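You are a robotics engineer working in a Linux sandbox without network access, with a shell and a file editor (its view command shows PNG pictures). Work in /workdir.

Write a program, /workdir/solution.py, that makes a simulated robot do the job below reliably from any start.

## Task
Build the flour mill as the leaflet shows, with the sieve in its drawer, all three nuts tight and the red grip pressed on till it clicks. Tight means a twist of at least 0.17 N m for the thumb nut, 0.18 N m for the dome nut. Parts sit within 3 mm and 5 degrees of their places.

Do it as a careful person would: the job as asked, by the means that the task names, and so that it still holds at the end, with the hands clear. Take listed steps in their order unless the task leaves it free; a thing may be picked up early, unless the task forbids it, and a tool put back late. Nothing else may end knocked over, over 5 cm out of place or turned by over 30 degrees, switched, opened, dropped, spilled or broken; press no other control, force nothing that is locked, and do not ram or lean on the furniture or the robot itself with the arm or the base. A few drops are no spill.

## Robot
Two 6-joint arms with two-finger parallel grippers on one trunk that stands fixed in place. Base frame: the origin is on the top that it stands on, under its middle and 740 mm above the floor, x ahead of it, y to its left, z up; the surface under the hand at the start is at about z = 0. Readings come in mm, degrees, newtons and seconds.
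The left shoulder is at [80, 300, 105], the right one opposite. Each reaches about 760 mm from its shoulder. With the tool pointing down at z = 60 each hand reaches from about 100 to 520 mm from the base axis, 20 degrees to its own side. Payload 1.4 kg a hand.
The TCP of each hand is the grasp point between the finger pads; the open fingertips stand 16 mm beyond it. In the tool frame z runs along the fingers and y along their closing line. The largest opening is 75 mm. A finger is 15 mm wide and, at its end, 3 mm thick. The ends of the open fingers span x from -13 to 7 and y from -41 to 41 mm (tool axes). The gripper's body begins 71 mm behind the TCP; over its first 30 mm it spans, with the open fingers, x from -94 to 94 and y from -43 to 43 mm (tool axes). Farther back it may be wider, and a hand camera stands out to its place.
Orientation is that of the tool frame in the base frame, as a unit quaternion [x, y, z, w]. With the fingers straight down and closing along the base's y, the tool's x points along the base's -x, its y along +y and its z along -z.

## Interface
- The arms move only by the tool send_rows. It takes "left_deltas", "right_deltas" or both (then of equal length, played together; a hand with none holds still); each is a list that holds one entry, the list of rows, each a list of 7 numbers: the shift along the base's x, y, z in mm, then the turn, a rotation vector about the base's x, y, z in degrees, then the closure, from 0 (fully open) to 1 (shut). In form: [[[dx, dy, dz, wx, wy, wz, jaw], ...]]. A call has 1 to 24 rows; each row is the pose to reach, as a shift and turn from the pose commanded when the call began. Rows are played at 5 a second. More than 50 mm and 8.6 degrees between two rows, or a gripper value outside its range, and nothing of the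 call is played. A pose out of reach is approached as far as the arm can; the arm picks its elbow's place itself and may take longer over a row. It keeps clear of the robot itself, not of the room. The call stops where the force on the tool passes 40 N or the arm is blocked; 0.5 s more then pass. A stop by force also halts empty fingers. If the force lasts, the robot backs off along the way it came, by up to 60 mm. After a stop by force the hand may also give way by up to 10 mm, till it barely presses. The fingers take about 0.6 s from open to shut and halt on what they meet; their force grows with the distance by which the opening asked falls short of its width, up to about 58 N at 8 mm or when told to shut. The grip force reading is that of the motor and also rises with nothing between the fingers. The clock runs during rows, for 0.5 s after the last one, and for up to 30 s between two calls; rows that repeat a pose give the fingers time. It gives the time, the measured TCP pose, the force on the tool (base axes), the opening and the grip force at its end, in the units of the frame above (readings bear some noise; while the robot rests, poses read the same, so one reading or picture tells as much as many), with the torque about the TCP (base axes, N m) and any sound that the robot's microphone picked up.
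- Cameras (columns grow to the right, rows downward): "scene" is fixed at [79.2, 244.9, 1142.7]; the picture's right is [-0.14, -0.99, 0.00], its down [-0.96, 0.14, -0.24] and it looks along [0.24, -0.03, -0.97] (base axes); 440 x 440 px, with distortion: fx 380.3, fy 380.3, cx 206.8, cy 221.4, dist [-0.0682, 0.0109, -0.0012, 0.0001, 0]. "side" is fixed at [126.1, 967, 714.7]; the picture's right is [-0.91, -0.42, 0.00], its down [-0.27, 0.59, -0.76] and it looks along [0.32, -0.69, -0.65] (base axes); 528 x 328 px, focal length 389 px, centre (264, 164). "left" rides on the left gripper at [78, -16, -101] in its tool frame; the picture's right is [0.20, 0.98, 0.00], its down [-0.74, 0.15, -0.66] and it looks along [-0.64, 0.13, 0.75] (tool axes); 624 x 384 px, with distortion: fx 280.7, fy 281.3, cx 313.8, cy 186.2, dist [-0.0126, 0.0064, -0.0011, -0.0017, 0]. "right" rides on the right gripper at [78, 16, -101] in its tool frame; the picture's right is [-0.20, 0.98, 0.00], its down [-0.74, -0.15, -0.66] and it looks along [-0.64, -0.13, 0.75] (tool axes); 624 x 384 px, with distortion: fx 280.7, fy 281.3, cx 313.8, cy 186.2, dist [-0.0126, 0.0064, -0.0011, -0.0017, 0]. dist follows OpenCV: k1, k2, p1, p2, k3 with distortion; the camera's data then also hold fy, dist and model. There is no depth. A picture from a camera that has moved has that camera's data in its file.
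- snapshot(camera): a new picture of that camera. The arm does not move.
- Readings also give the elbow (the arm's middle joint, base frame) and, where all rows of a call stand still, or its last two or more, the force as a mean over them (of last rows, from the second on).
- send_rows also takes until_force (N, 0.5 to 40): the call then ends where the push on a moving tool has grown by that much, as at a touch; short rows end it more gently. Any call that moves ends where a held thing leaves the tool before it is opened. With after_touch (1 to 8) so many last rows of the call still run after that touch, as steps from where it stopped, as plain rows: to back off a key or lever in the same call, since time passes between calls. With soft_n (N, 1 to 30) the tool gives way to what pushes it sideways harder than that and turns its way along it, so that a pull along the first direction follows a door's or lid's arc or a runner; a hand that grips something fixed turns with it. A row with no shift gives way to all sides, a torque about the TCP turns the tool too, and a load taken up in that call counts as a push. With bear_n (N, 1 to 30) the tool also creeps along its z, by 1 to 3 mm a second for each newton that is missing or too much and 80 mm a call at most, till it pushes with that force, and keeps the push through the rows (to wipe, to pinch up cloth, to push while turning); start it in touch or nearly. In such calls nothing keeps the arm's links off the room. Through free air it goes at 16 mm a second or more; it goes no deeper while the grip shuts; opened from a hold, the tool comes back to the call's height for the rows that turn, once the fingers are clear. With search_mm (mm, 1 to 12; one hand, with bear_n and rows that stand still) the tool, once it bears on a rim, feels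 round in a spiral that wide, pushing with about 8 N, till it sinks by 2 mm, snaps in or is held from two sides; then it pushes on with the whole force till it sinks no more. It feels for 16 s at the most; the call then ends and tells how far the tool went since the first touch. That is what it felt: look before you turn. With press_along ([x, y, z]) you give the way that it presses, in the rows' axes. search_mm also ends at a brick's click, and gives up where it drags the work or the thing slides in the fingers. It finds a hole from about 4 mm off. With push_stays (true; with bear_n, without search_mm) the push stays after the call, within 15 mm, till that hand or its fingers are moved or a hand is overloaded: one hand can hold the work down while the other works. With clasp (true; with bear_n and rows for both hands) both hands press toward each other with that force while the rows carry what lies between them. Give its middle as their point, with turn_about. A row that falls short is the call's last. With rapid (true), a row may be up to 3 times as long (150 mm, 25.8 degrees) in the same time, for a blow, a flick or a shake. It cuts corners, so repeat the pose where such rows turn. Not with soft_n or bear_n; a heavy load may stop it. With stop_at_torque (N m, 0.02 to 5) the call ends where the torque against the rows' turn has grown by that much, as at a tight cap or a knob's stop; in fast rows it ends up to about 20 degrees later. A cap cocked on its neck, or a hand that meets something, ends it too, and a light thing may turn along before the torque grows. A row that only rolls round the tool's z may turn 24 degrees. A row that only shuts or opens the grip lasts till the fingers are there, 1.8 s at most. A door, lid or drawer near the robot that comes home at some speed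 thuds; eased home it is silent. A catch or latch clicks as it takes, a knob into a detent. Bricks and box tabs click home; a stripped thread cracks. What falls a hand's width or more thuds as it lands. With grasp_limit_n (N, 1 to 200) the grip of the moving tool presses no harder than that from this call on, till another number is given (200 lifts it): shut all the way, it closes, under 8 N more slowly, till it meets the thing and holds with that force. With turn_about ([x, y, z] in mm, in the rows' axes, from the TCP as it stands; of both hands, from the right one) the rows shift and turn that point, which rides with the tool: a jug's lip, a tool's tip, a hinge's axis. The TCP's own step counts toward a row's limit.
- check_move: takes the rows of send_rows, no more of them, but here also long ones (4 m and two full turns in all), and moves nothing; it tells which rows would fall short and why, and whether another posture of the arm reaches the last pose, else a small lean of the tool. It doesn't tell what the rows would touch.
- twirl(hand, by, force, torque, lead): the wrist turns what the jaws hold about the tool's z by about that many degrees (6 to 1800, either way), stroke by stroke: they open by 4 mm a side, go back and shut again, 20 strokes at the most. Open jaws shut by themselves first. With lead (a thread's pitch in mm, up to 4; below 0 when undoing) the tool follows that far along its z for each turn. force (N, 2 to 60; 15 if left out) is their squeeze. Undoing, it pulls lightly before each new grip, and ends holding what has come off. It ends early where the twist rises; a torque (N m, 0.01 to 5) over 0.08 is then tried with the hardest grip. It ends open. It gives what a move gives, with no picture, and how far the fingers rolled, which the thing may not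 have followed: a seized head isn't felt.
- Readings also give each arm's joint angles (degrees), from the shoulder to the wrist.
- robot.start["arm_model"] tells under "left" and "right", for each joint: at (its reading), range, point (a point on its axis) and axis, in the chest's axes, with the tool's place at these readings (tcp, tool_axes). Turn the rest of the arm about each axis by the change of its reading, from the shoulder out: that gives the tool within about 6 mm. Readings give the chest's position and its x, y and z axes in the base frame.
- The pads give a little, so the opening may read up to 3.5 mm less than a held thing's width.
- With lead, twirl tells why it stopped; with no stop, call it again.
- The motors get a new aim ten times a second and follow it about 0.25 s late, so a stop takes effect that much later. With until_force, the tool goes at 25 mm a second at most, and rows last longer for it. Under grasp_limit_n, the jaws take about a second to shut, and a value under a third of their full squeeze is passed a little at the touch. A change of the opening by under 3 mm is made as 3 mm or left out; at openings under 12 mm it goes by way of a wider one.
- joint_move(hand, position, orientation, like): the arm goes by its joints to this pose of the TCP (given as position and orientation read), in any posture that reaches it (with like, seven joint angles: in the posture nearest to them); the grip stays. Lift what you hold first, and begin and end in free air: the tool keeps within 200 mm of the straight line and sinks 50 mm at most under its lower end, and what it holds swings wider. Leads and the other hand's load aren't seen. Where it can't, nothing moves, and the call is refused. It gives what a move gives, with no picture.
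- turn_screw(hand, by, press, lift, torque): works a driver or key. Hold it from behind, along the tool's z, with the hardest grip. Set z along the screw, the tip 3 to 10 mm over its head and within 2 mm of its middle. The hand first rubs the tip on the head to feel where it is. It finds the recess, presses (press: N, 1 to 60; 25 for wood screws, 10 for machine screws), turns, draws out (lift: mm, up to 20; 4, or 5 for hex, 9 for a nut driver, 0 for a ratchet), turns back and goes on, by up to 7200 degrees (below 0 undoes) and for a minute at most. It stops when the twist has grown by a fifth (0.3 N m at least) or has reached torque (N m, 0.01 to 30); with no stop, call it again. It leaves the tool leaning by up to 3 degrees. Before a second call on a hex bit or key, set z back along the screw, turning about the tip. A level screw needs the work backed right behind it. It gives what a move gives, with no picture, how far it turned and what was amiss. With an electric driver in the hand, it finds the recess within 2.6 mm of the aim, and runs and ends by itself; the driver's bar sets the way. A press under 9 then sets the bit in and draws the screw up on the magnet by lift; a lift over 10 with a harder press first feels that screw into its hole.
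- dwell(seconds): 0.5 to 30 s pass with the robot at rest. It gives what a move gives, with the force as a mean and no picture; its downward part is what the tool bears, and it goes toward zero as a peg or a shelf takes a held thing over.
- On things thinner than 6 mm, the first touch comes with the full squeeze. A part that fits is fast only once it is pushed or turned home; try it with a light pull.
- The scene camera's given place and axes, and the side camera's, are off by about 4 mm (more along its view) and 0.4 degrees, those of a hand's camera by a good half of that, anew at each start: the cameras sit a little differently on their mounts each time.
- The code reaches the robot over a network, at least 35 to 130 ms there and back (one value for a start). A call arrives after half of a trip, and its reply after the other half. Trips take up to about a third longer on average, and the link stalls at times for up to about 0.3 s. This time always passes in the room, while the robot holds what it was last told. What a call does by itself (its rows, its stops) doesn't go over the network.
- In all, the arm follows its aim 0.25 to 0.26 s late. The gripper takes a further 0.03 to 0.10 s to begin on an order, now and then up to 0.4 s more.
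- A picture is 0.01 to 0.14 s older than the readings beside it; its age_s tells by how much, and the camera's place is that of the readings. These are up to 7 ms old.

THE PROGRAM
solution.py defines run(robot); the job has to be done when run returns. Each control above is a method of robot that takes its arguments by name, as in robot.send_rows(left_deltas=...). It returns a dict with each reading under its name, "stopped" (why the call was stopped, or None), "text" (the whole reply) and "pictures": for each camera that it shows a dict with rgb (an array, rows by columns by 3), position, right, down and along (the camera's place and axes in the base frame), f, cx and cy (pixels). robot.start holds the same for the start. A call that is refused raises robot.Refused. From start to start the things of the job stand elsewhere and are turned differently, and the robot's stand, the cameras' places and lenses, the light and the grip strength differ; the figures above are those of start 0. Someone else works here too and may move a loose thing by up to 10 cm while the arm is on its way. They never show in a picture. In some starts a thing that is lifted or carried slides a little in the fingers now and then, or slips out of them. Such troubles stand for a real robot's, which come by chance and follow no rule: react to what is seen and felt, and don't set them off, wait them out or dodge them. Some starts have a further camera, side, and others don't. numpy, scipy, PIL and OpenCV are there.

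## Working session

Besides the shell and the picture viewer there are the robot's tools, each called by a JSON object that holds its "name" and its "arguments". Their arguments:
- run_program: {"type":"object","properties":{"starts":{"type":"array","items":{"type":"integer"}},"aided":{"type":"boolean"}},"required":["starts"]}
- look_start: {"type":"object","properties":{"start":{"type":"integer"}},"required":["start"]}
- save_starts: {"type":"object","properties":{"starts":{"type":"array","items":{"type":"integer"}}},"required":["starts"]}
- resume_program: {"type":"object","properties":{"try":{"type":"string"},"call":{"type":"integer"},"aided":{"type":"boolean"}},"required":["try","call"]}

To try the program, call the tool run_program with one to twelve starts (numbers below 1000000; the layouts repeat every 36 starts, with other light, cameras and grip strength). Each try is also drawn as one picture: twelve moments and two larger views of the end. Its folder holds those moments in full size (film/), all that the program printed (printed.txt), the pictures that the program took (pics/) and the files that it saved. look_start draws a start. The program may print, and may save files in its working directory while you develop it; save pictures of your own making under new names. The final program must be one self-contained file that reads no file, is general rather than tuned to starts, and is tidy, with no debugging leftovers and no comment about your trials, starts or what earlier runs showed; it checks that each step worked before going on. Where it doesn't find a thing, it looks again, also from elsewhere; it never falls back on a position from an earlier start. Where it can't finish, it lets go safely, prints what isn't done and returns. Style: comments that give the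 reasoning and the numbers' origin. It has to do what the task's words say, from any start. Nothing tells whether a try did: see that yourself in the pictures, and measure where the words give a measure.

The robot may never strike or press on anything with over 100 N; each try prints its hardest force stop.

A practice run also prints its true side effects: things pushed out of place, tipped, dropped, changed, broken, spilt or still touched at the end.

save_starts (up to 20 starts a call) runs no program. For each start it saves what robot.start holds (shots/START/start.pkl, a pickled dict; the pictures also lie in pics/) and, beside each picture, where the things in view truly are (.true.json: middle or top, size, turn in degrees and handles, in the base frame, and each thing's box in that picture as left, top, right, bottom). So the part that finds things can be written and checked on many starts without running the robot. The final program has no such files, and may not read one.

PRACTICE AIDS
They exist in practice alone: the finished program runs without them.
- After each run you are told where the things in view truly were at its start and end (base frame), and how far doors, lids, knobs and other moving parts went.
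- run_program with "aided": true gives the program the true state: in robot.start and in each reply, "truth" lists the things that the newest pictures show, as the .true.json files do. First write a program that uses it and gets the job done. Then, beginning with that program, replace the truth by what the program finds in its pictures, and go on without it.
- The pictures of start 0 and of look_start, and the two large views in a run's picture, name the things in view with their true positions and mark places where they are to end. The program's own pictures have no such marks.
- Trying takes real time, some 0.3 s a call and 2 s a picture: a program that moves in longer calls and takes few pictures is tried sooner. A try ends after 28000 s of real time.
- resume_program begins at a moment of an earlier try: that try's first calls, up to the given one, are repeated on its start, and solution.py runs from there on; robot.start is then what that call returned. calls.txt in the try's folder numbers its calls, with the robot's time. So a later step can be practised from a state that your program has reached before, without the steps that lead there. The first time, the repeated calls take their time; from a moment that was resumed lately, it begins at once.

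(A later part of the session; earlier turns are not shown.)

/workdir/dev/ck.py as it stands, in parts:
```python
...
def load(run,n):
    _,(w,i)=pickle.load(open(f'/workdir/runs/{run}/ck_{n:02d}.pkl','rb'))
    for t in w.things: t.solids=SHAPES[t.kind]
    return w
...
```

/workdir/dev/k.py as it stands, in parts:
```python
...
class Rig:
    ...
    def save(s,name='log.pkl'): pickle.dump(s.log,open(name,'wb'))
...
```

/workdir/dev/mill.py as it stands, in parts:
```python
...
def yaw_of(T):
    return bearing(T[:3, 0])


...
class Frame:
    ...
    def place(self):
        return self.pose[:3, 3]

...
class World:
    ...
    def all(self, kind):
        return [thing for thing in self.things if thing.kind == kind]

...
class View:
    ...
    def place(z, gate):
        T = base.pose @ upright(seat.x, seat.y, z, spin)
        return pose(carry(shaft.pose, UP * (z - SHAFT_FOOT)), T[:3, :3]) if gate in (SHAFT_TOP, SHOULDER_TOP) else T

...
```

```bash
cd /workdir; export PYTHONPATH=$PYTHONPATH:/workdir/tmp:/workdir/dev:/workdir/src OMP_NUM_THREADS=1; cat > tmp/q1.py <<'E'
from ck import *
import json,glob
for run in ['051_start35','051_start20','051_start25','051_start26','051_start32','051_start33','051_start34','051_start3','051_start15']:
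    s=run.split('start')[1]
    for n in (1,):
        w=load(run,n)
        print(run,n,[(t.known,t.place.round(),round(yaw_of(t.pose))) for t in w.all('leaflet')])
E
python tmp/q1.py; grep -n "leaflet" src/*.py; sed -n 1,200p src/p62_find.py
```

```text
051_start35 1 [(True, array([488., 294.,   0.]), -1), (True, array([ 483., -382.,    0.]), 0)]
051_start20 1 [(True, array([534., 335.,   0.]), 0), (True, array([ 531., -334.,    0.]), 0)]
051_start25 1 [(True, array([ 528., -635.,    0.]), 0), (True, array([533.,  32.,   0.]), 0)]
051_start26 1 [(True, array([519., 361.,   0.]), -1), (True, array([ 531., -328.,    0.]), 0)]
051_start32 1 [(True, array([536., 527.,   0.]), 0), (True, array([ 526., -227.,    0.]), 0)]
051_start33 1 [(True, array([535.,  61.,   0.]), 0), (True, array([ 530., -629.,    0.]), 0)]
051_start34 1 [(True, array([534.,  29.,   0.]), -1), (True, array([ 526., -640.,    0.]), -1)]
051_start3 1 [(True, array([527.,  92.,   0.]), 0), (True, array([ 533., -577.,    0.]), 0)]
051_start15 1 [(True, array([526.,  37.,   0.]), 1), (True, array([ 526., -630.,    0.]), 0)]
src/p00_head.py:1:"""Builds the flour mill of the leaflet."""
src/p20_models.py:35:    "leaflet": [Hull(LEAFLET + [(150, -210, 0), (150, 210, 0)], "paper", False),
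src/p60_world.py:5:KIT = ["leaflet", "leaflet", "case", "drawer", "sieve", "rack", "shaft", "pillar", "pillar", "cone", "ring",
src/p60_world.py:104:        return [t for t in self.things if t.known and not t.parent and t.kind not in ("case", "rack", "leaflet")]
src/p60_world.py:213:            if thing in wanted or near and thing.known and thing.kind != "leaflet":
src/p62_find.py:13:    "leaflet": (("paper", 5), ("paper", 70), ("paper", 130), ("edge", 0)),
src/p62_find.py:31:SIZES = (("leaflet", "case"), ("drawer", "sieve", "rack", "bridge", "crank", "hopper", "ring"),
src/p62_find.py:33:LANDMARKS = ("leaflet", "case", "drawer", "sieve", "rack", "bridge", "hopper", "ring")
src/p62_find.py:139:    yaws = np.array([0] if alike else [-6, 0, 6] if kind == "leaflet" else range(0, period, 9))
src/p62_find.py:164:    spread = lying(kind, 30, 4) if kind == "leaflet" else lying(kind, 7, 15 if lean and kind not in TALL else 7, lean)
src/p62_find.py:284:                   for t in world.things if t.known and t.kind != "leaflet"), default=0)
src/p64_survey.py:59:    missing = [thing.kind for thing in world.things if not thing.known and thing.kind != "leaflet"]
src/p64_survey.py:63:    kit = np.vstack([carry(t.pose, body_of(t.kind).points)[:, :2] for t in world.things if t.kind != "leaflet"])
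src/p87_crank.py:95:    """The leaflet shows the crank along the bridge, to the right. The tight nut turns it there."""
src/p90_site.py:41:    fixed = [(body_of(t.kind), t.pose) for t in world.all("leaflet") + world.all("rack") if t.known]
src/p95_run.py:10:    """The leaflet's steps in their order, as (what it is, how it is done)."""
# ----------------------------------------------------------------------------
# Finding things. All pictures are laid over one chart of the table, where a
# thing's colour falls on the same place from every side. The best places on
# that chart are then judged by fitting the thing's edges to the pictures.
# ----------------------------------------------------------------------------

CELL = 3.0
CHART = np.stack(np.meshgrid(np.arange(-10, 700, CELL), np.arange(-880, 800, CELL), indexing="ij"), -1)

# What a thing is sought by: colours and level edges, each at the height where it shows best.
# The rack is sought with its pillars and shaft in it.
SIGNS = {
    "leaflet": (("paper", 5), ("paper", 70), ("paper", 130), ("edge", 0)),
    "case": (("brown", 74), ("green", 80), ("edge", 74)),
    "drawer": (("wood", 30), ("brown", 40), ("edge", 46)),
    "sieve": (("mesh", 6), ("edge", 19)),
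    "full rack": (("black", 55), ("edge", 21), ("edge", 77)),
    "bridge": (("green", 8), ("edge", 10)),
    "crank": (("black", 8), ("edge", 10)),
    "hopper": (("green", 35), ("edge", 46)),
    "ring": (("grey", 22), ("edge", 28)),
    "pillar": (("black", 50), ("edge", 72)),
    "cone": (("cream", 12), ("edge", 26)),
    "bush": (("white", 15), ("edge", 18)),
    "grip": (("red", 28), ("edge", 37)),
    "spacer": (("copper", 7), ("edge", 9)),
    "thumb nut": (("brass", 9), ("edge", 12)),
    "dome nut": (("mirror", 12), ("edge", 14)),
}
TWO_FOLD = ("case", "sieve", "bridge")  # from above, these look the same half a turn on
SIZES = (("leaflet", "case"), ("drawer", "sieve", "rack", "bridge", "crank", "hopper", "ring"),
         ("pillar", "cone", "bush", "grip", "spacer", "thumb nut"), ("shaft", "dome nut"))
LANDMARKS = ("leaflet", "case", "drawer", "sieve", "rack", "bridge", "hopper", "ring")


def link_solids(arm):
    """The upper arm and forearm as (solids, pose), for telling what they hide."""
    points = carry(arm.base.pose, arm.joints.points[1:4])
        axes = Rotation.align_vectors([b - a], [UP])[0].as_matrix()
        yield [tube(LINK_RADIUS + 6, 0, -30, norm(b - a) + 30, "robot")], pose(a, axes)


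class View:
    """A picture that is kept, with the arms as they stood for it."""

    def __init__(self, world, arm=None):
        self.world, self.picture = world, world.snapshot(arm)
        self.eye = arm.eye if arm else world.overhead
        self.reads = [(a, a.read) for a in world.arms.values()]
        self.settle()

    @contextlib.contextmanager
    def recalled(self):
        now = [(arm, arm.read) for arm, _ in self.reads]
        for arm, read in self.reads:
            arm.note(read)
        yield
        self.settle()
        for arm, read in now:
            arm.note(read)

    def settle(self):
        """Keep the camera's pose and the robot's shape as they are now believed to have been."""
        self.at, self.robot = self.eye.pose, [(STAND, np.eye(4))]
        for arm, _ in self.reads:
            self.robot += [(hand_solids(round(arm.width, 1)), arm.pose), *link_solids(arm)]
            if arm.eye is not self.eye:
                self.robot.append((PALM.solids, arm.pose))
        self.depth = None

    def hiders(self):
        return self.robot + [(t.solids, t.pose) for t in self.world.things if t.known]

    def weights(self, points):
        """The points' pixels, and how finely each is seen: 0 where it is hidden or out of view."""
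        picture = self.picture
        if self.depth is None:
            grid = np.stack(np.meshgrid(*(np.arange(1.5, n, 4) for n in picture.size)), -1)
            depth = cast(self.hiders(), self.at[:3, 3], picture.rays(grid) @ self.at[:3, :3].T)[0]
            self.depth = cv2.erode(np.minimum(depth, 9999).reshape(grid.shape[:2]).astype(np.float32), np.ones((2, 2)))
        rays = (points - self.at[:3, 3]).astype(np.float32)
        local = rays @ self.at[:3, :3].astype(np.float32)
        pixels, far = picture.project(local).astype(np.float32), np.sqrt(np.einsum("...i,...i", rays, rays))
        seen = (local[..., 2] > 0.55 * far) & (far < cv2.remap(self.depth, pixels / 4 - 0.375, None, cv2.INTER_NEAREST))
        return pixels, seen * np.sqrt(np.abs(rays[..., 2]) / far) * float(picture.focal[0]) / far


def chart(views, sign, height):
    """At each place at that height, the mean over the views of a colour's likeness or of the edges' grain."""
    points = np.dstack([CHART, np.full(CHART.shape[:2], height)])
    total, weights = 0.0, 0.08
    for view in views:
        pixels, weight = view.weights(points)
        if sign == "edge":
            shown = edge_grain(sample(view.picture.tone, pixels), 0.06)
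            weight = cv2.erode(weight, np.ones((3, 3)))
        else:
            shown = sample(view.picture.likeness(sign, 0.7), pixels)[..., None]
        total, weights = total + weight[..., None] * shown, weights + weight[..., None]
    return (total / weights).astype(np.float32)


def signs(kind, lean):
    if not lean:
        return SIGNS[kind]
    top = carry(resting(kind, lean), body_of(kind).points)[:, 2].max()
    return (SHAPES[kind][0].colour, 0.7 * top), ("edge", top if lean == 180 else 0.7 * top)


@functools.lru_cache(maxsize=None)
def template(kind, lean, sign, height, yaw):
    """A small chart of a sign, round the thing's middle. Colours count against it just outside it."""
    n, T = int(body_of(kind).reach / CELL) + 6, spun(yaw) @ resting(kind, lean)
    if sign == "edge":
        eye = carry(inverse(T), UP * 1e4)
        points, tangents = (np.vstack(e) for e in zip(*(s.edges(eye, 1.0) for s in SHAPES[kind] if s.drawn)))
        points, tangents = carry(T, points), tangents @ T[:3, :3].T
        band, slope = (2, 0.1) if lean in (0, 180) else (0.6 * height, 0.6)  # on its side, few edges are level
        level = (np.abs(points[:, 2] - height) < band) & (np.abs(tangents[:, 2]) < slope)
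        x, y, _ = tangents[level].T
        grain = np.zeros((2 * n + 1, 2 * n + 1, 2), np.float32)
        np.add.at(grain, tuple((points[level, :2] / CELL + n).round().astype(int).T),
                  np.c_[x * x - y * y, -2 * x * y] / level.sum())
        return cv2.GaussianBlur(grain, (0, 0), 0.6)
    grid = np.stack(np.meshgrid(*[np.arange(-n, n + 1) * CELL] * 2, indexing="ij"), -1)
    rays = unit(np.c_[grid.reshape(-1, 2), np.full(grid.size // 2, -1e4)])
    depth, _, colour = (a.reshape(grid.shape[:2]) for a in cast([(SHAPES[kind], T)], UP * 1e4, rays))
    on = (colour == sign) & (np.abs(1e4 - depth - height) < 30)
    off = cv2.dilate(on.astype(np.uint8), cv2.getStructuringElement(cv2.MORPH_ELLIPSE, (9, 9))) > 0
    off &= ~binary_fill_holes(colour == sign)
    return (on / on.sum() - off / off.sum()).astype(np.float32)[..., None]


def likely_places(views, kind, lean, count):
    """The best matches of a thing's signs on the chart, as (match, pose)."""
    body, period = body_of(kind), 180 if kind in TWO_FOLD else 360
    alike = kind in ROUND and lean in (0, 180)
    yaws = np.array([0] if alike else [-6, 0, 6] if kind == "leaflet" else range(0, period, 9))
    match = np.zeros((len(yaws), *CHART.shape[:2]), np.float32)
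    for sign, height in signs(kind, lean):
        plan = cv2.split(chart(views, sign, height))
        share = 0.5 / sum((other == "edge") == (sign == "edge") for other, _ in signs(kind, lean))
        for k, yaw in enumerate(yaws):
            for layer, pattern in zip(plan, cv2.split(template(kind, lean, sign, height, yaw))):
                match[k] += share * cv2.filter2D(layer, -1, pattern, borderType=cv2.BORDER_CONSTANT)
    for _ in range(count):
        k, i, j = np.unravel_index(match.argmax(), match.shape)
        yield float(match[k, i, j]), upright(*CHART[i, j], 0, yaws[k]) @ resting(kind, lean)
        near = np.abs(wrap(yaws - yaws[k], period)) < 50
        match[near[:, None, None] & (norm(CHART - CHART[i, j], axis=2) < 0.8 * body.reach + 6)] = -1


def ranked_views(views, kind, T):
    body = body_of(kind)
    points = carry(T, body.points[None, ::len(body.points) // 30 + 1])
    weights = {view: view.weights(points)[1].mean() for view in views}
    return sorted((view for view in views if weights[view] > 0.05), key=weights.get, reverse=True)


def judge(world, views, kind, T):
    """Fit a thing near T to the views that show it best: the evidence for it, and the fitted pose."""
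    lean, camera = rest_of(kind, T), np.diag(np.square([1.5, 1.5, 1.5, 0.5, 0.5, 0]))
    spread = lying(kind, 30, 4) if kind == "leaflet" else lying(kind, 7, 15 if lean and kind not in TALL else 7, lean)
    chance = 0.3 if kind == "dome nut" else 0.4  # what a fit scores on things that it isn't meant for
    evidence = 0.0
    for view in ranked_views(views, kind, T)[:4]:
        found = fit(view.picture, view.at, SHAPES[kind], T, view.hiders(), spread @ spread.T + camera, world.random)
        if found:
            evidence += (found.score - chance) * min(1.0, found.count / 40)
        if found and found.good:
            T, spread = laid(kind, nudged(T, found.nudge)), lying(kind, 4, 8 if lean else 2.5, lean)
        if evidence < -0.12:
            break
    return evidence, T


def opening_shows(views, T):
    """Above zero if the case's black floor shows where it would at T, and its back wall likewise.
    Edges hardly tell this pose from the one half a turn on."""
    total = 0.0
    for view, side in itertools.product(views, (-1, 1)):
        if side * carry(inverse(T), view.at[:3, 3])[1] > 80:
            points = carry(T, [[(x, 64 * side, z) for x in range(-45, 46, 6)] for z in range(14, 58, 4)])
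            pixels, weights = view.weights(points)
            rays = unit(points - view.at[:3, 3]).reshape(-1, 3)
            colours = [cast([(SHAPES["case"], T @ spun(turn))], view.at[:3, 3], rays)[2] for turn in (0, 180)]
            for name in ("black", "brown"):
                likeness = sample(view.picture.likeness(name, 0), pixels) * weights
                total += likeness.ravel() @ ((colours[0] == name) * 1.0 - (colours[1] == name))
    return total


def offers_for(world, views, kind, lean, wanted):
    """(score, pose) for the likeliest places of a kind of thing that rests at this angle."""
    offers, least = [], 0.1
    for match, T in likely_places(views, kind, lean, wanted + (4 if kind in ROUND and not lean else 7)):
        if match < least:
            break
        evidence, T = judge(world, views, kind, T)
```

```bash
cd /workdir; sed -n 25,42p src/p20_models.py; sed -n '705,712p' runs/051_start35/calls.txt | cut -c1-300; ls runs/051_start35 | head -50; sed -n 940,952p runs/051_start35/log.txt | cut -c1-250; grep -n leaflet shots/35/pics/*scene.true.json | head -3; python3 -c "
import json
for t in json.load(open('shots/35/pics/000_scene.true.json')):
    print(t)
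" | cut -c1-200 | head -30
```

```text
def rectangle(x0, x1, y0, y1, z, trim=0.0):
    """The four sides of a level rectangle, each shortened at both ends."""
    corners = [(x0 + trim, y0, z), (x1 - trim, y0, z), (x0 + trim, y1, z), (x1 - trim, y1, z),
               (x0, y0 + trim, z), (x0, y1 - trim, z), (x1, y0 + trim, z), (x1, y1 - trim, z)]
    return Wire(corners, [(0, 1), (2, 3), (4, 5), (6, 7)])


SHAPES = {
    "leaflet": [Hull(LEAFLET + [(150, -210, 0), (150, 210, 0)], "paper", False),
                Wire(LEAFLET, [(0, 1), (2, 3), (0, 2), (1, 3)])],
    "case": [
        box(-75, 75, -75, 75, 0, FLOOR, "black"), box(-68, 68, -68, 68, 62, DECK, "brown"),
        box(-62, -51.5, -62, 62, FLOOR, 62, "brown"), box(51.5, 62, -62, 62, FLOOR, 62, "brown"),
        box(-52, 52, 52, 62, FLOOR, 62, "brown", False), tube(34.7, 30.2, DECK, 81.3, "green"),
        Round([(10, DECK), (10, BEARING_TOP), (5.2, BEARING_TOP), (5.2, DECK)], "brass", rims=[1, 2]),
        pin(3, DECK, ROD_TOP, ROD_X), pin(3, DECK, ROD_TOP, -ROD_X)],
705 1125.8 s send_rows
706 1130.9 s send_rows
707 1132.0 s send_rows
708 1138.0 s send_rows
709 1142.2 s send_rows
710 1142.2 s snapshot
711 1144.8 s send_rows
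712 1144.9 s snapshot
calls.txt
ck_01.pkl
ck_02.pkl
ck_03.pkl
ck_04.pkl
ck_05.pkl
ck_06.pkl
ck_07.pkl
ck_08.pkl
ck_09.pkl
ck_10.pkl
ck_11.pkl
ck_12.pkl
ck_13.pkl
ck_14.pkl
ck_15.pkl
ck_16.pkl
ck_17.pkl
ck_18.pkl
ck_19.pkl
ck_20.pkl
ck_21.pkl
ck_22.pkl
film
film.png
fits.pkl
log.txt
ov
pics
printed.txt
raw
solution.py
705 t=1125.8 r0.5 l 3 d [-0.6 -0.2 25.3 -0.5 -0.   0.9] j0.56  got [-1.   0.3 24.9] [-0.4  0.1  1.1] z 249.6 w 33.0 0.0 F [-0.9 -0.8 -2.1] M [0.03, -0.02, 0.03]  
  * seated True [ 0.9 -1.6  1.5 -0.1  0.3 -0. ]
--- done the dome nut t=1126 cpu 5 | case at [368.0, 288.0, 85.0] y-136.0 t0; dome nut rel(-1,2,196) y-130 t1
== checkpoint 18 call 705 real 1127s 365 MB
=== 18 tightening the dome nut
706 t=1130.9 r1.4 l 20 d [-209.7  283.2  -12.2   28.1   32.4  -31.3] j0.56  got [-208.4  283.2  -11.2] [ 28.4  32.2 -30.9] z 238.4 w 33.0 0.0 F [-0.1 -0.5 -0.1] M [-0.02, 0.01, -0.01]  
  * steady 3.3893542172948283 75 -137
707 t=1132.0 r0.3 r 1 d [0. 0. 0. 0. 0. 0.] j0.68  got [-0.1 -0.1  0. ] [0. 0. 0.] z 235.0 w 24.0 0.1 F [-0.1  0.3  0. ] M [0.01, 0.03, 0.0]  
708 t=1138.0 r1.6 r 24 d [432.1 389.9  72.9  38.3 -48.8  20.7] j0.68  got [430.3 388.7  76.7] [ 38.2 -49.2  20.8] z 311.7 w 24.0 0.1 F [-3.5 -1.  -1. ] M [-0.06, 0.06, 0.03]  
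709 t=1142.2 r1.3 r 18 d [-147.7  411.9  -60.2   29.9   15.8   36.1] j0.68  got [-144.7  413.6  -70.6] [29.7 16.8 36. ] z 241.1 w 24.0 0.0 F [-5.1 -4.4 -2.4] M [0.04, -0.02, 0.0]  
710 look 0.9s crank WIDE n137 e0.70 f0.57 s5 d1.9 | dome nut n90 e0.68 f-1.00 s3 d2.9
711 t=1144.8 r0.9 r 5 d [  0.5  -0.1 -38.6  -5.4   3.3  -0.5] j0.68 {'until_force': 14} got [ -0.4  -0.5 -28.5] [-4.9  2.6 -0.4] z 212.6 w 24.0 0.0 F [-2.  -2.  -0.9] M [0.02, -0.02, -0.01]  
712 look 1.0s crank BAD n287 e0.60 f0.50 s36 d3.0 | spacer n65 e0.71 f0.68 s7 d1.7
time_s
things
```

```bash
cd /workdir; export PYTHONPATH=$PYTHONPATH:/workdir/tmp:/workdir/dev:/workdir/src OMP_NUM_THREADS=1; sed -n 1,24p src/p20_models.py; cat src/p85_screw.py | sed -n 60,135p; python - <<'E'
from PIL import Image
a=[Image.open(f'/workdir/runs/051_start35/film/{f}') for f in ('09_1072s.png','10_1323s.png')]
import glob
b=sorted(glob.glob('/workdir/runs/051_start20/film/*'))
print(b)
a+=[Image.open(b[-3]),Image.open(b[-1])]
print([i.size for i in a])
W=Image.new('RGB',(1760,880))
for k,i in enumerate(a): W.paste(i.resize((440,440)).crop((220,0,440,220)).resize((440,440)),(440*k,0)); W.paste(i.resize((440,440)),(440*k,440))
W.save('/workdir/tmp/m.png')
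E
```

```text
# ----------------------------------------------------------------------------
# The kit and the hand. All sizes were measured by fitting these solids to
# close pictures of the parts. A part's origin is the middle of its foot.
# ----------------------------------------------------------------------------

ROD_X, ROD_TOP = 56.0, 170.0  # the case's two rods stand on its x axis; the drawer opens to -y
FLOOR, DECK, BEARING_TOP = 10.5, 74.0, 81.8  # heights of the case's floor, top plate and bearing
SHAFT_LENGTH, COLLAR = 135.0, 18.0  # the shaft's collar begins this far above its foot
CRANK_PIN_X, CRANK_PIN_TOP = 85.0, 23.0  # from the crank's hub
RACK_FLOOR, RACKED = 5.0, (("shaft", 56.0), ("pillar", -56.0), ("pillar", 0.0))  # along the rack's y
LEAFLET = [(x, y, z) for x, z in ((0, 0), (148.5, 257)) for y in (-210, 210)]  # A3, leaning back by 30 degrees


def pin(radius, z0, z1, x=0.0):
    return Round([(0, z0), (radius, z0), (radius, z1 - 1), (radius - 1, z1), (0, z1)], "steel", (x, 0), [3])


def circle(radius, z, x=0.0):
    return Round([(radius, z), (radius + 0.01, z)], "", (x, 0), [0])


def tray(x, y, wall, z0, z1, colour):
    return [box(-x, wall - x, -y, y, z0, z1, colour, False), box(x - wall, x, -y, y, z0, z1, colour, False),
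            box(-x, x, -y, wall - y, z0, z1, colour, False), box(-x, x, y - wall, y, z0, z1, colour, False)]
        self.arm.world.look(self.arm, self.nut)
        settle(self.arm, self.goal(self.first), (FINGER_FRONT, 0, FINGER_TIP), 2.2, 1.6, tries=2)

    def spin_down(self, press):
        """A quick stroke and back, for a nut that runs freely."""
        forth, back = [self.arm.aim] + self.arc(self.first, self.last, -press), self.arc(self.last, self.first)
        back.insert(0, forth[-1])
        if self.arm.send(forth + back, [0] * len(forth) + [self.open] * len(back), rapid=True):
            self.swing_back()

    def swing_back(self):
        self.arm.grip(self.open)
        start = self.spin()
        if norm(difference(self.goal(start), self.arm.pose)[:3]) > 10:
            self.arm.move(self.goal(start), step=6)
        self.arm.send(self.arc(start, self.first), rapid=True)

    def twist(self, by, torque=None):
        """Grip and turn till the torque is met; tells the turn made and whether it was."""
        arm, start = self.arm, self.spin()
        if abs(arm.grip(0) - self.width + 1) > 3:
            raise Trouble(f"the fingers missed the {self.nut.kind}")
        if torque:
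            stopped = arm.send(self.arc(start, start - by), rapid=True, stop_at_torque=torque)
        else:
            turns = np.linspace(0, by, int(abs(by) / 5) + 2)
            stopped = arm.send([arm.aim_for(self.goal(start - turn)) for turn in turns])
        arm.world.note("torque", np.round(arm.torque, 2).tolist())
        turn = start - self.spin()
        self.swing_back()
        return turn, "torque" in (stopped or "")


def screw_down(arm, nut, seat, attend=None):
    """Run a nut that sits on its thread down to its seat and tighten it. Before each stroke, attend
    is told how many millimetres are left."""
    spanner = Spanner(arm, nut)
    stroke = spanner.first - spanner.last
    arm.world.note("stroke", round(180 - lean_of(spanner.grasp)), spanner.first, spanner.last)

    def sink(turn):
        nut.turns += turn / 360
        nut.local = lifted(nut.local, -turn / 360 * seat.pitch)
        nut.loosen([0, 0, 0.25, 0, 0, 0])

    spanner.approach()
    for n in range(int(16 * 360 / stroke)):
        if n % 3 == 0 or n % 2 == 0 and nut.local[2, 3] - seat.z < 2.2:
            spanner.line_up()
        left = nut.local[2, 3] - seat.z
        arm.world.note("left", round(left, 2))
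        if attend:
            attend(left)
        # Pictures give the height to 2 mm, and counting the turns to one; near the seat, go by feel.
        if left > 2.2 and nut.turns < seat.thread / seat.pitch - 1.4:
            spanner.spin_down(6 if n < 3 else 0)  # some 3 N of push, till the thread has caught
            sink(stroke)
            continue
        turn, snug = spanner.twist(stroke, SNUG)
        arm.world.note("twist", round(turn), snug)
        sink(turn)
        for _ in range(3 if snug else 0):
            spanner.twist(FINGER_TIGHT)
            turn, tight = spanner.twist(20, TIGHT)
            arm.world.note("check", round(turn), tight)
            if tight and turn < 14:
                return spanner
    raise Trouble(f"the {nut.kind} does not get tight")


def tighten_thumb_nut(world, nut, seat):
    world.helper.park()
    screw_down(world.builder, nut, seat)
    world.builder.withdraw(30)
['/workdir/runs/051_start20/film/00_0s.png', '/workdir/runs/051_start20/film/01_41s.png', '/workdir/runs/051_start20/film/02_118s.png', '/workdir/runs/051_start20/film/03_178s.png', '/workdir/runs/051_start20/film/04_248s.png', '/workdir/runs/051_start20/film/05_385s.png', '/workdir/runs/051_start20/film/06_532s.png', '/workdir/runs/051_start20/film/07_811s.png', '/workdir/runs/051_start20/film/08_952s.png', '/workdir/runs/051_start20/film/09_1120s.png', '/workdir/runs/051_start20/film/10_1386s.png', '/workdir/runs/051_start20/film/11_1523s.png']
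[(640, 400), (640, 400), (640, 400), (640, 400)]
```

View /workdir/tmp/m.png

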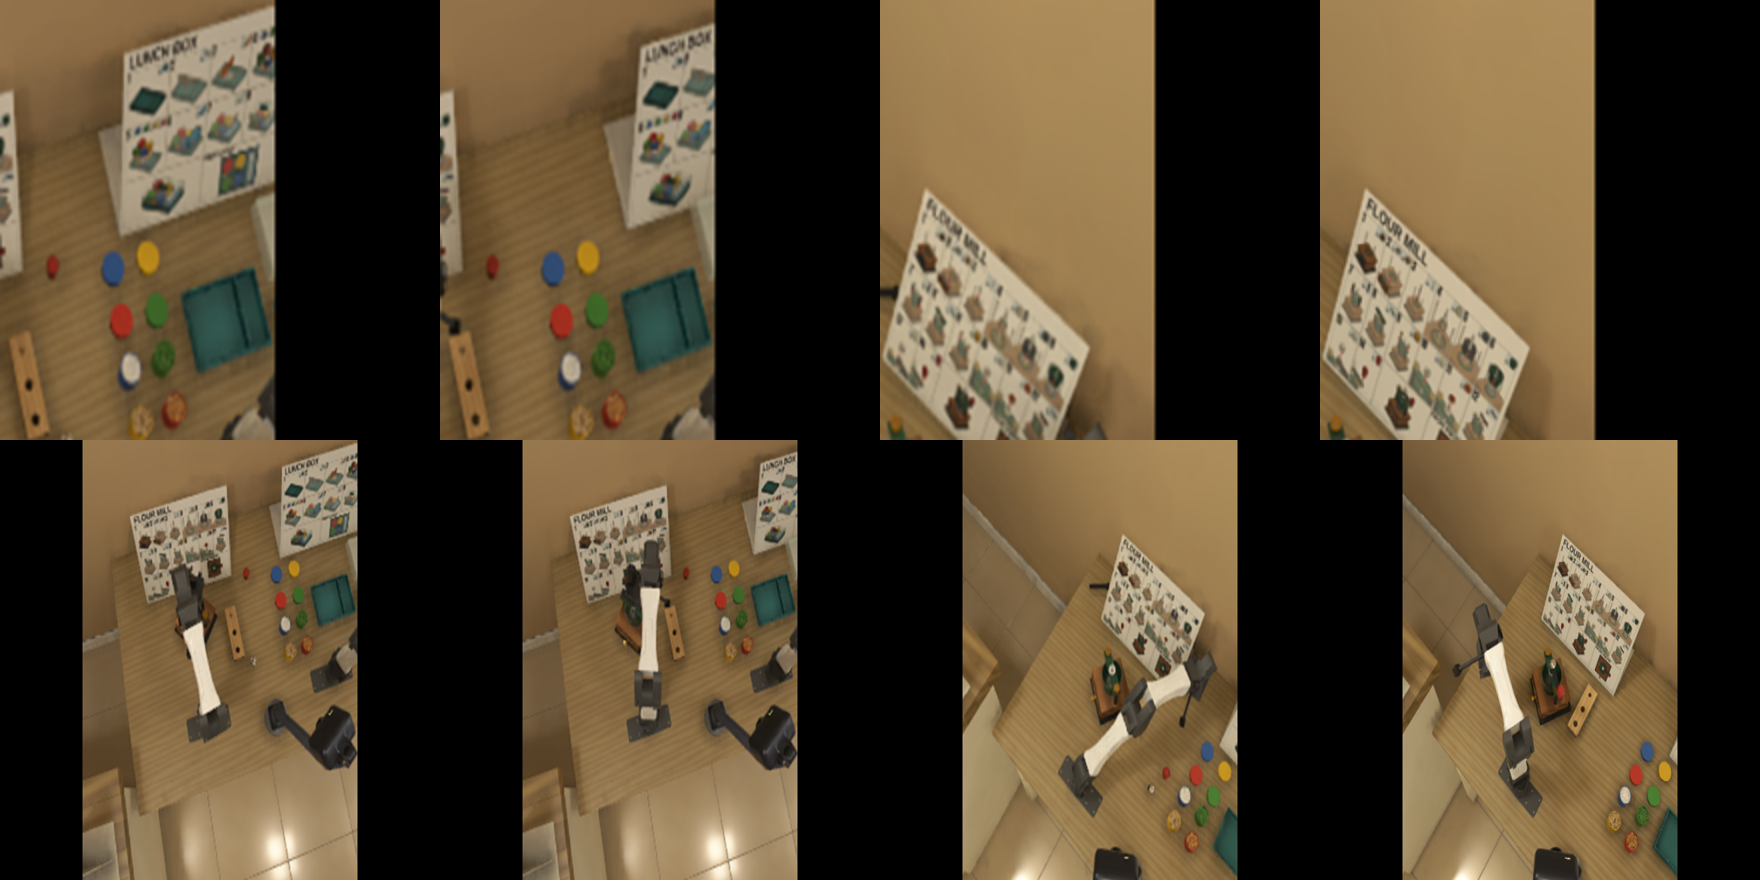

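```bash
cd /workdir; export PYTHONPATH=$PYTHONPATH:/workdir/tmp:/workdir/dev:/workdir/src OMP_NUM_THREADS=1; cat dev/h.py | head -80; sed -n 1083,1095p runs/051_start35/log.txt | cut -c1-200; ls runs/051_start35/raw | tail -3
```

```text
"""dev harness: logging, overlays, truth, checkpoints"""
import resource,sys,os,time,pickle,json,traceback,glob
sys.path.insert(0,'/workdir/dev')
import mill; from mill import *
from k import watchdog
np.set_printoptions(precision=1,suppress=True,linewidth=170)
KIND={'mill case':'case','flour drawer':'drawer','flour sieve':'sieve','mill shaft':'shaft','grinding cone':'cone','grinding ring':'ring','mill hopper':'hopper','bridge bar':'bridge','bearing bush':'bush','copper spacer':'spacer','crank grip':'grip'}
LOG=[None]; N=[0]; T0=time.time()
def log(*a):
    if LOG[0] is None: LOG[0]=open('log.txt','w')
    print(*a,file=LOG[0],flush=True)
def tpose(t):
    k=KIND.get(t['name'],t['name']); T=upright(t['centre'][0],t['centre'][1],t['foot_top_z'][0],t['yaw'])
    if k=='drawer': T=T@pose((0,20,0))
    if k=='crank': T=T@pose((-42,0,0))
    return k,T
def from_truth(w,things,grip=None,sig=2.0):
    seen={}
    for t in things:
        k,T=tpose(t)
        if k not in SHAPES: continue
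        th=w.all(k)[seen.get(k,0)]; seen[k]=seen.get(k,0)+1; th.put(None,T,lying(k,sig,2)); th.known=True
    s=w.the('shaft').place; ps=sorted((p.place for p in w.all('pillar')),key=lambda p:norm(p-s))
    r=w.the('rack'); r.put(None,upright(ps[0][0],ps[0][1],0,bearing(s-ps[1])-90),lying('rack',sig,2)); r.known=True
    if grip: g=w.the('grip'); g.put(None,upright(*grip),lying('grip',4,0)); g.known=True
def overlay(w,pic,eye,res,z=2):
    im=cv2.resize(pic.rgb[:,:,::-1],None,fx=z,fy=z,interpolation=cv2.INTER_CUBIC)
    for t,ok in res.items():
        if ok is None: continue
        s=Sight(pic,eye,t.solids,t.pose,w.hiders(t))
        for u in s.pixels(s.points): cv2.circle(im,tuple(np.round((u+.5)*z-.5).astype(int)),0 if ok else 1,(255,255,0) if ok else (255,0,255),-1)
    return im[::-1,::-1].copy()
class Tap:
    """wraps robot: numbers and logs calls"""
    def __init__(s,robot): s.robot=robot; s.start=robot.start; s.Refused=robot.Refused; s.last=robot.start
    def __getattr__(s,name):
        def f(**k):
            N[0]+=1; t0=time.time()
            try: r=getattr(s.robot,name)(**k)
            except s.Refused as e: log(N[0],name,'REFUSED',e); raise
            if 'truth' in r: s.truth=r['truth']
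            if name=='snapshot':
                c=k['camera']; os.makedirs('raw',exist_ok=True); pickle.dump({a:b for a,b in r['pictures'][c].items() if a!='rgb'},open(f'raw/{N[0]:04d}_{c}.pkl','wb')); cv2.imwrite(f'raw/{N[0]:04d}_{c}.png',r['pictures'][c]['rgb'][:,:,::-1],[cv2.IMWRITE_PNG_COMPRESSION,1])
            if name=='send_rows':
                h=[x for x in k if x.endswith('_deltas')][0]; rows=k[h][0]; h=h[:-7]
                odd=[l for l in r['text'].split('\n') if not l.startswith(('left_','right_','time','chest','left joints','right joints','truth'))]
                log(N[0],f"t={r['time']:.1f} r{time.time()-t0:.1f}",h[0],len(rows),'d',np.array(rows[-1][:6]),'j%.2f'%rows[-1][6],{a:b for a,b in k.items() if not a.endswith('_deltas')} or '','got',np.array(r[h+'_position'])-s.last[h+'_position'],turn_vector(read_pose(r,h)[:3,:3]@read_pose(s.last,h)[:3,:3].T),'z',r[h+'_position'][2],'w',r[h+'_gripper_width'],r[h+'_grasp_force'],'F',np.array(r.get(h+'_mean force',r[h+'_wrist_force'])),'M',r[h+'_ft_torque'],odd or '',r['stopped'] or '')
            elif name!='snapshot': log(N[0],name,{a:b for a,b in k.items() if not a.endswith('_deltas')},[l for l in r['text'].split('\n') if not l.startswith(('left_','right_','time','chest','left joints','right joints','truth'))])
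            if 'time' in r: s.last=r
            return r
        return f
FITS=[]
def log_fit(self,picture,eye,thing,found,wide):
    link=self.belief.link(thing,eye)
    with open('fits.pkl','ab') as f: pickle.dump(dict(n=N[0],lens=(picture.focal,picture.centre,picture.dist),table=picture.table,eye=eye.pose,kind=thing.kind,T=thing.pose,cov=link@self.belief.cov@link.T,nudge=found.nudge,edge=found.edge,fill=found.fill,good=found.good,wide=wide,others=[(t.kind,t.pose) for t in self.things if t.known and t is not thing],hands=[(a.width,a.pose) for a in self.arms.values()]),f)
    FITS.append(f"{thing.kind}{' WIDE' if wide else ''}{'' if found.good else ' BAD'} n{found.count} e{found.edge:.2f} f{-1 if found.fill is None else found.fill:.2f} s{found.surprise:.0f} d{norm(found.nudge[:3]):.1f}")
World.log_fit=log_fit
_look=World.look; _snap=World.snapshot
def snap(self,arm=None): self.lastpic=_snap(self,arm); return self.lastpic
def look(self,arm,*wanted,**k):
    FITS.clear(); t=time.time(); res=_look(self,arm,*wanted,**k)
    log(N[0],'look',f'{time.time()-t:.1f}s',' | '.join(FITS))
    if SAVE[0]: os.makedirs('ov',exist_ok=True); cv2.imwrite(f'ov/{N[0]:04d}.jpg',overlay(self,self.lastpic,arm.eye.pose,self.seen),[1,88])
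    return res
SAVE=[True]
World.look=look; World.snapshot=snap
def checkpoint(obj,w,name):
    r,p=w.robot,getattr(w,'lastpic',None); w.robot=None; w.lastpic=None
    pickle.dump((N[0],obj),open(f'ck_{name}.pkl','wb')); w.robot=r; log('== checkpoint',name,'call',N[0],f'real {time.time()-T0:.0f}s',resource.getrusage(0).ru_maxrss//1024,'MB')
def restore(path,robot):
    watchdog(1500); N[0],w=pickle.load(open(path,'rb')); w.robot=Tap(robot)
    for t in w.things: t.solids=SHAPES[t.kind]
    return w.robot,w

def versus(w,*kinds):
    """estimate against truth for things in the newest pictures"""
    for t in getattr(w.robot,'truth',[]):
        k,T=tpose(t)
        if k in kinds:
            th=min(w.all(k),key=lambda x:norm(x.place-T[:3,3])); log('   truth',k,t['centre'],t['foot_top_z'],'yaw',t['yaw'],'tilt',t.get('tilt'),'| est',th.place,'yaw %.1f lean %.1f'%(yaw_of(th.pose),lean_of(th.pose)))
802 t=1304.7 r1.9 r 3 d [ 3.7 -1.6  5.5  0.9 -0.4 -0.8] j1.00  got [ 1.9 -1.1 -0.5] [ 0.1  0.3 -0.3] z 204.3 w 6.8 56.8 F [-1.8 -1.8 -2. ] M [0.08, -0.1, 0.04]  
803 t=1305.7 r1.0 r 1 d [0. 0. 0. 0. 0. 0.] j0.75  got [0.8 0.3 1.1] [ 0.3 -0.3 -0.1] z 205.4 w 18.9 0.0 F [ 0.4  0.8 -0.2] M [0.02, 0.03, 0.01]  
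804 t=1307.0 r0.4 r 4 d [ 2.7 -1.6 35.5  0.5  0.  -0.4] j0.75  got [ 0.5 -1.9 43.2] [ 0.9 -0.6 -0.3] z 248.6 w 18.9 0.2 F [-2.8 -2.9 -1.1] M [0.05, -0.03, 0.0]  
805 look 0.8s crank WIDE n130 e0.78 f0.71 s8 d3.5 | dome nut n38 e0.57 f-1.00 s4 d1.6
  * crank True [-0.9  0.8  0. ] [ -1.1   0.6 178.4] [  0.1   0.1 189.1]
806 t=1308.5 r0.4 l 3 d [ 0.   1.8 29.3 -0.1 -0.6  0.8] j0.51  got [-0.3  1.3 29.6] [-0.2 -0.4  0.7] z 234.0 w 36.9 0.1 F [-1.2  0.1 -1.6] M [-0.03, -0.01, -0.02]  
807 t=1314.1 r1.8 r 24 d [ -41.5 -757.1   -1.   -66.6    6.7  -45.9] j0.75  got [ -35.4 -755.4   -4.2] [-66.6   6.7 -46.3] z 244.5 w 18.9 0.1 F [ 2.7 -1.2  2.4] M [0.03, -0.01, -0.03]  
808 t=1317.5 r1.0 r 14 d [-241.6  -49.1   -1.4   -2.4   23.3   -8.6] j0.75  got [-242.7  -51.9   -2.3] [-2.5 23.  -8.7] z 242.2 w 18.9 0.0 F [ 1.1 -0.5  0.5] M [0.03, -0.04, 0.0]  
--- done tightening the dome nut t=1318 cpu 10 | case at [368.0, 288.0, 85.0] y-136.0 t0; dome nut rel(-1,1,189) y24 t1
== checkpoint 19 call 808 real 1411s 365 MB
=== 19 pointing the crank
809 t=1318.8 r0.3 l 1 d [0. 0. 0. 0. 0. 0.] j0.51  got [0.1 0.  0. ] [0. 0. 0.] z 234.2 w 36.9 0.0 F [-0.7  0.1 -0.7] M [-0.01, 0.0, -0.02]  
810 t=1320.5 r0.5 l 5 d [ 1.1 -0.7 -3.6 -4.1  3.2  0. ] j0.51  got [ 1.4 -0.3 -3.9] [-3.9  3.1  0.5] z 230.3 w 36.9 0.1 F [-1.   0.2 -0.2] M [0.0, -0.05, 0.04]  
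0873_left.png
0877_scene.pkl
0877_scene.png
```

```bash
cd /workdir; cat src/p87_crank.py; sed -n 1,58p src/p85_screw.py
```

```text
# ----------------------------------------------------------------------------
# The crank. The shaft turns along with the dome nut, so the other hand holds
# the crank's pin meanwhile.
# ----------------------------------------------------------------------------


def pin_poses(T, grasp):
    """The hand's poses at the pin of a crank that is level at T or droops from there, and over it."""
    return [lifted(T @ tip @ grasp.pose, height) for tip in (np.eye(4), DROOP) for height in (0, 38)]


def steadying(world, T):
    """(cost, grasp) choices for the helping hand on the pin of a crank at T, judged by the joints and
    by how far the hand stays beyond the shaft, as seen from the building arm."""
    away = heading(world.builder.radial(T[:3, 3]))
    for lean, yaw in itertools.product(range(35, 80, 10), range(0, 360, 15)):
        point = np.array([CRANK_PIN_X, 0, 12.0]) + heading(yaw) * lean / 9  # a flat hand takes it deeper
        grasp = Grasp(leaning(point, yaw, lean), 8.0, 0)
        palm = (carry(T @ grasp.pose, (0, 0, -110)) - T[:3, 3])[:2]
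        if abs(wrap(yaw + yaw_of(T) - world.helper.radial(T[:3, 3]))) < 70 and norm(palm) > 85:
            cost = joint_cost(world.helper, pin_poses(T, grasp))[0]
            yield cost + max(0, 80 - palm @ away[:2]) / 20 + lean / 40, grasp


def best_steadying(world, T):
    """The cheapest of those grasps that leaves the building arm room to swing round the dome nut."""
    builder, helper, without = world.builder, world.helper, [world.the("crank"), world.the("dome nut")]
    space = Space(helper, without, alone=True)
    nut = T[:3, 3] + UP * (DOME_SEAT.z - CRANK_SEAT.z + NUT_HOLD + 4)
    swing = [builder.joints_for(leaning(nut, builder.radial(nut) + spin, 40)) for spin in (-50, -25, 0, 25, 50)]

    def extra(grasp):
        qs = [helper.joints_for(at) for at in pin_poses(T, grasp)]
        cost = gap_cost(min(space.gap(q, 24) for q in qs))
        if cost < math.inf:
            beside = Space(builder, without, other_at=qs[0])
            cost += (math.inf, math.inf, math.inf, 6, 2, 0)[sum(joint_room(q) > 3 and beside.gap(q, 37) > 9 for q in swing)]
        return cost

    return cheapest(sorted(steadying(world, T), key=lambda choice: choice[0])[:30], extra)


def fit_crank(world):
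    """It goes on where the helping hand can get at it, and clear of the rods, which it would droop on."""
    case = world.the("case")
    turns = [(best_steadying(world, case.pose @ seated(CRANK_SEAT, spin))[0] + max(0, 40 - abs(wrap(spin, 180))) / 2, spin)
             for spin in range(0, 360, 10) if abs(wrap(spin, 180)) > 15]
    turns = sorted(turn for turn in turns if turn[0] < math.inf)[:10]
    world.note("crank turns", np.array(turns).T)
    if not turns:
        raise Trouble("the other hand would not get at the crank")
    fit_part(world, world.the("crank"), CRANK_SEAT, turns)


def tighten_dome_nut(world):
    builder, helper = world.builder, world.helper
    case, crank, nut = world.the("case"), world.the("crank"), world.the("dome nut")
    builder.park()
    level = seated(CRANK_SEAT, yaw_of(crank.local))
    cost, grasp = best_steadying(world, case.pose @ level)
    if grasp is None:
        raise Trouble("the other hand can't get at the crank")
    world.note("steady", cost, round(180 - lean_of(grasp.pose)), round(yaw_of(crank.pose @ grasp.pose)))
    reach_for(helper, crank, grasp, 0, (20, 8))
    if not 4 < helper.grip(0) < 11:
        raise Trouble("the fingers missed the crank's pin")
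    # Tipped, the crank bites on the shaft and keeps that from turning.
    helper.glide(lifted(helper.aim, -6), 3)
    hold, raised = inverse(crank.pose) @ helper.pose, []

    def attend(left):
        """The nut would jam on the tipped crank's high side, so for the last turns the crank is held
        level, and pushed toward the shaft instead."""
        if left < 4 and not raised:
            raised.append(seated(CRANK_SEAT, yaw_of(crank.local)))
            T = case.pose @ raised[0]
            helper.move(T @ hold, step=3)
            settle(helper, T @ hold, UP * FINGER_TIP, 3, 1.5, tries=2)
            helper.glide(shifted(helper.aim, -4 * T[:3, 0]), 3)
            crank.put(case, raised[0], [1, 1, 0.5, 2, 2, 2])

    screw_down(builder, nut, DOME_SEAT, attend)
    helper.release(6)
    helper.withdraw(35)
    crank.loosen([0.5, 0.5, 0.5, 0.5, 3, 4])
    seen = world.look(helper, crank)
    world.note("crank", seen, difference(crank.local, seated(CRANK_SEAT, yaw_of(crank.local)))[3:], crank.local[:3, 3], nut.local[:3, 3])
    builder.withdraw(30)
    helper.park()
    if abs(crank.local[2, 0]) > math.sin(math.radians(4)):  # half of its droop when it is loose
        raise Trouble("the crank is not clamped level")


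def point_crank(world):
    """The leaflet shows the crank along the bridge, to the right. The tight nut turns it there."""
    arm, case, crank = world.builder, world.the("case"), world.the("crank")
    if abs(yaw_of(crank.local)) < 2.5:
        return
    spanner = Spanner(arm, world.the("dome nut"))
    spanner.approach()
    for _ in range(10):
        crank.put(case, seated(CRANK_SEAT, yaw_of(crank.local)), [0.8, 0.8, 0.5, 1, 1, 8])
        world.look(arm, crank, case)
        off = wrap(yaw_of(crank.local) - 160) + 160  # only a small overshoot is turned back
        world.note("crank at", round(off, 1), world.seen[crank])
        if abs(off) < 2.5:
            arm.withdraw(30)
            return
        spanner.line_up()
        turn, _ = spanner.twist(min(off, spanner.first - spanner.last))
        crank.local = spun(-turn) @ crank.local
    raise Trouble("the crank does not turn")


def fit_grip(world):
    crank, grip = world.the("crank"), world.the("grip")
    arm, spin = bring(world, grip, GRIP_SEAT)
    aim, point = arm.aim_for(crank.pose @ seated(GRIP_SEAT, spin) @ inverse(grip.local)), grip.local[:3, 3]
    world.heard, clicked = "", False
    for force in (12, 18, 24, 30, 35):  # push fits take 6 to 30 N
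        if arm.held and not clicked:
            arm.glide(arm.pressing(aim, point, -UP * force), 6)
            clicked = "snap" in world.heard or "click" in world.heard
    world.note("heard", world.heard)
    arm.glide(aim, 8)
    let_go(arm, grip, GRIP_SEAT._replace(thread=0), spin)
    if not clicked and grip.local[2, 3] > GRIP_SEAT.z + 0.8:
        raise Trouble("the grip has not clicked")
# ----------------------------------------------------------------------------
# Nuts. The hand can't point straight down at the top of the mill, so the whole
# arm swings the leaning fingers about the thread, stroke by stroke.
# ----------------------------------------------------------------------------

NUT_HOLD = 3.5  # the fingertips stay this far over the nut's foot, clear of what it is screwed down on
NUT_PLAY = 6.0  # on the way back each finger stands off by this much
SNUG, TIGHT = 0.11, 0.24  # N m: the first firm rise, and a third over the twist that is asked for
FINGER_TIGHT = 36  # degrees from snug to where the fingers slip on the nut, at about 0.35 N m


def plan_stroke(space, kind, T):
    """The grasp and the first and last spin of the longest clockwise stroke round a nut at T."""
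    best = (None, 0, 0)
    opening = opened(HOLDS[kind][0].width, NUT_PLAY)
    facing = round(space.arm.radial(T[:3, 3]) - yaw_of(T))
    for lean in (30, 35, 25, 40, 45):
        grasp, first = leaning((0, 0, NUT_HOLD), 0, lean), None
        for spin in range(facing + 80, facing - 85, -5):
            qs = [space.arm.joints_for(lifted(T @ spun(spin) @ grasp, h)) for h in (-8, 3, 12)]
            if min(map(joint_room, qs)) < 5 or space.gap(qs[1], opening, enough=8) < 4:
                first = None
                continue
            first = spin if first is None else first
            if first - spin > best[1] - best[2]:
                best = (grasp, first, spin)
    return best


class Spanner:
    """One arm's strokes on one nut."""

    def __init__(self, arm, nut):
        self.arm, self.nut = arm, nut
        self.grasp, self.first, self.last = plan_stroke(Space(arm, [nut]), nut.kind, nut.pose)
        if self.first - self.last < 40:
            raise Trouble(f"no room to turn the {nut.kind}")
        self.width = HOLDS[nut.kind][0].width
        self.open = opened(self.width, NUT_PLAY)

    def goal(self, spin, height=0.0):
        return lifted(self.nut.pose @ spun(spin) @ self.grasp, height)

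    def spin(self):
        return self.first + wrap(yaw_of(inverse(self.nut.pose) @ self.arm.pose @ inverse(self.grasp)) - self.first)

    def arc(self, start, end, height=0.0):
        """Rows of up to 20 degrees; the last is repeated, as rapid rows cut corners."""
        spins = np.linspace(start, end, int(abs(end - start) / 20.01) + 2)[1:]
        return [self.arm.aim_for(self.goal(spin, height)) for spin in (*spins, end)]

    def approach(self):
        self.arm.grip(self.open)
        over = [self.goal(self.first, height) for height in (25, 18)]
        self.arm.travel(next((T for T in over if joint_room(self.arm.joints_for(T)) > 2), self.goal(self.first, 12)))
        self.arm.world.look(self.arm, self.nut, self.nut.parent)
        self.arm.move(self.goal(self.first), step=8)
```

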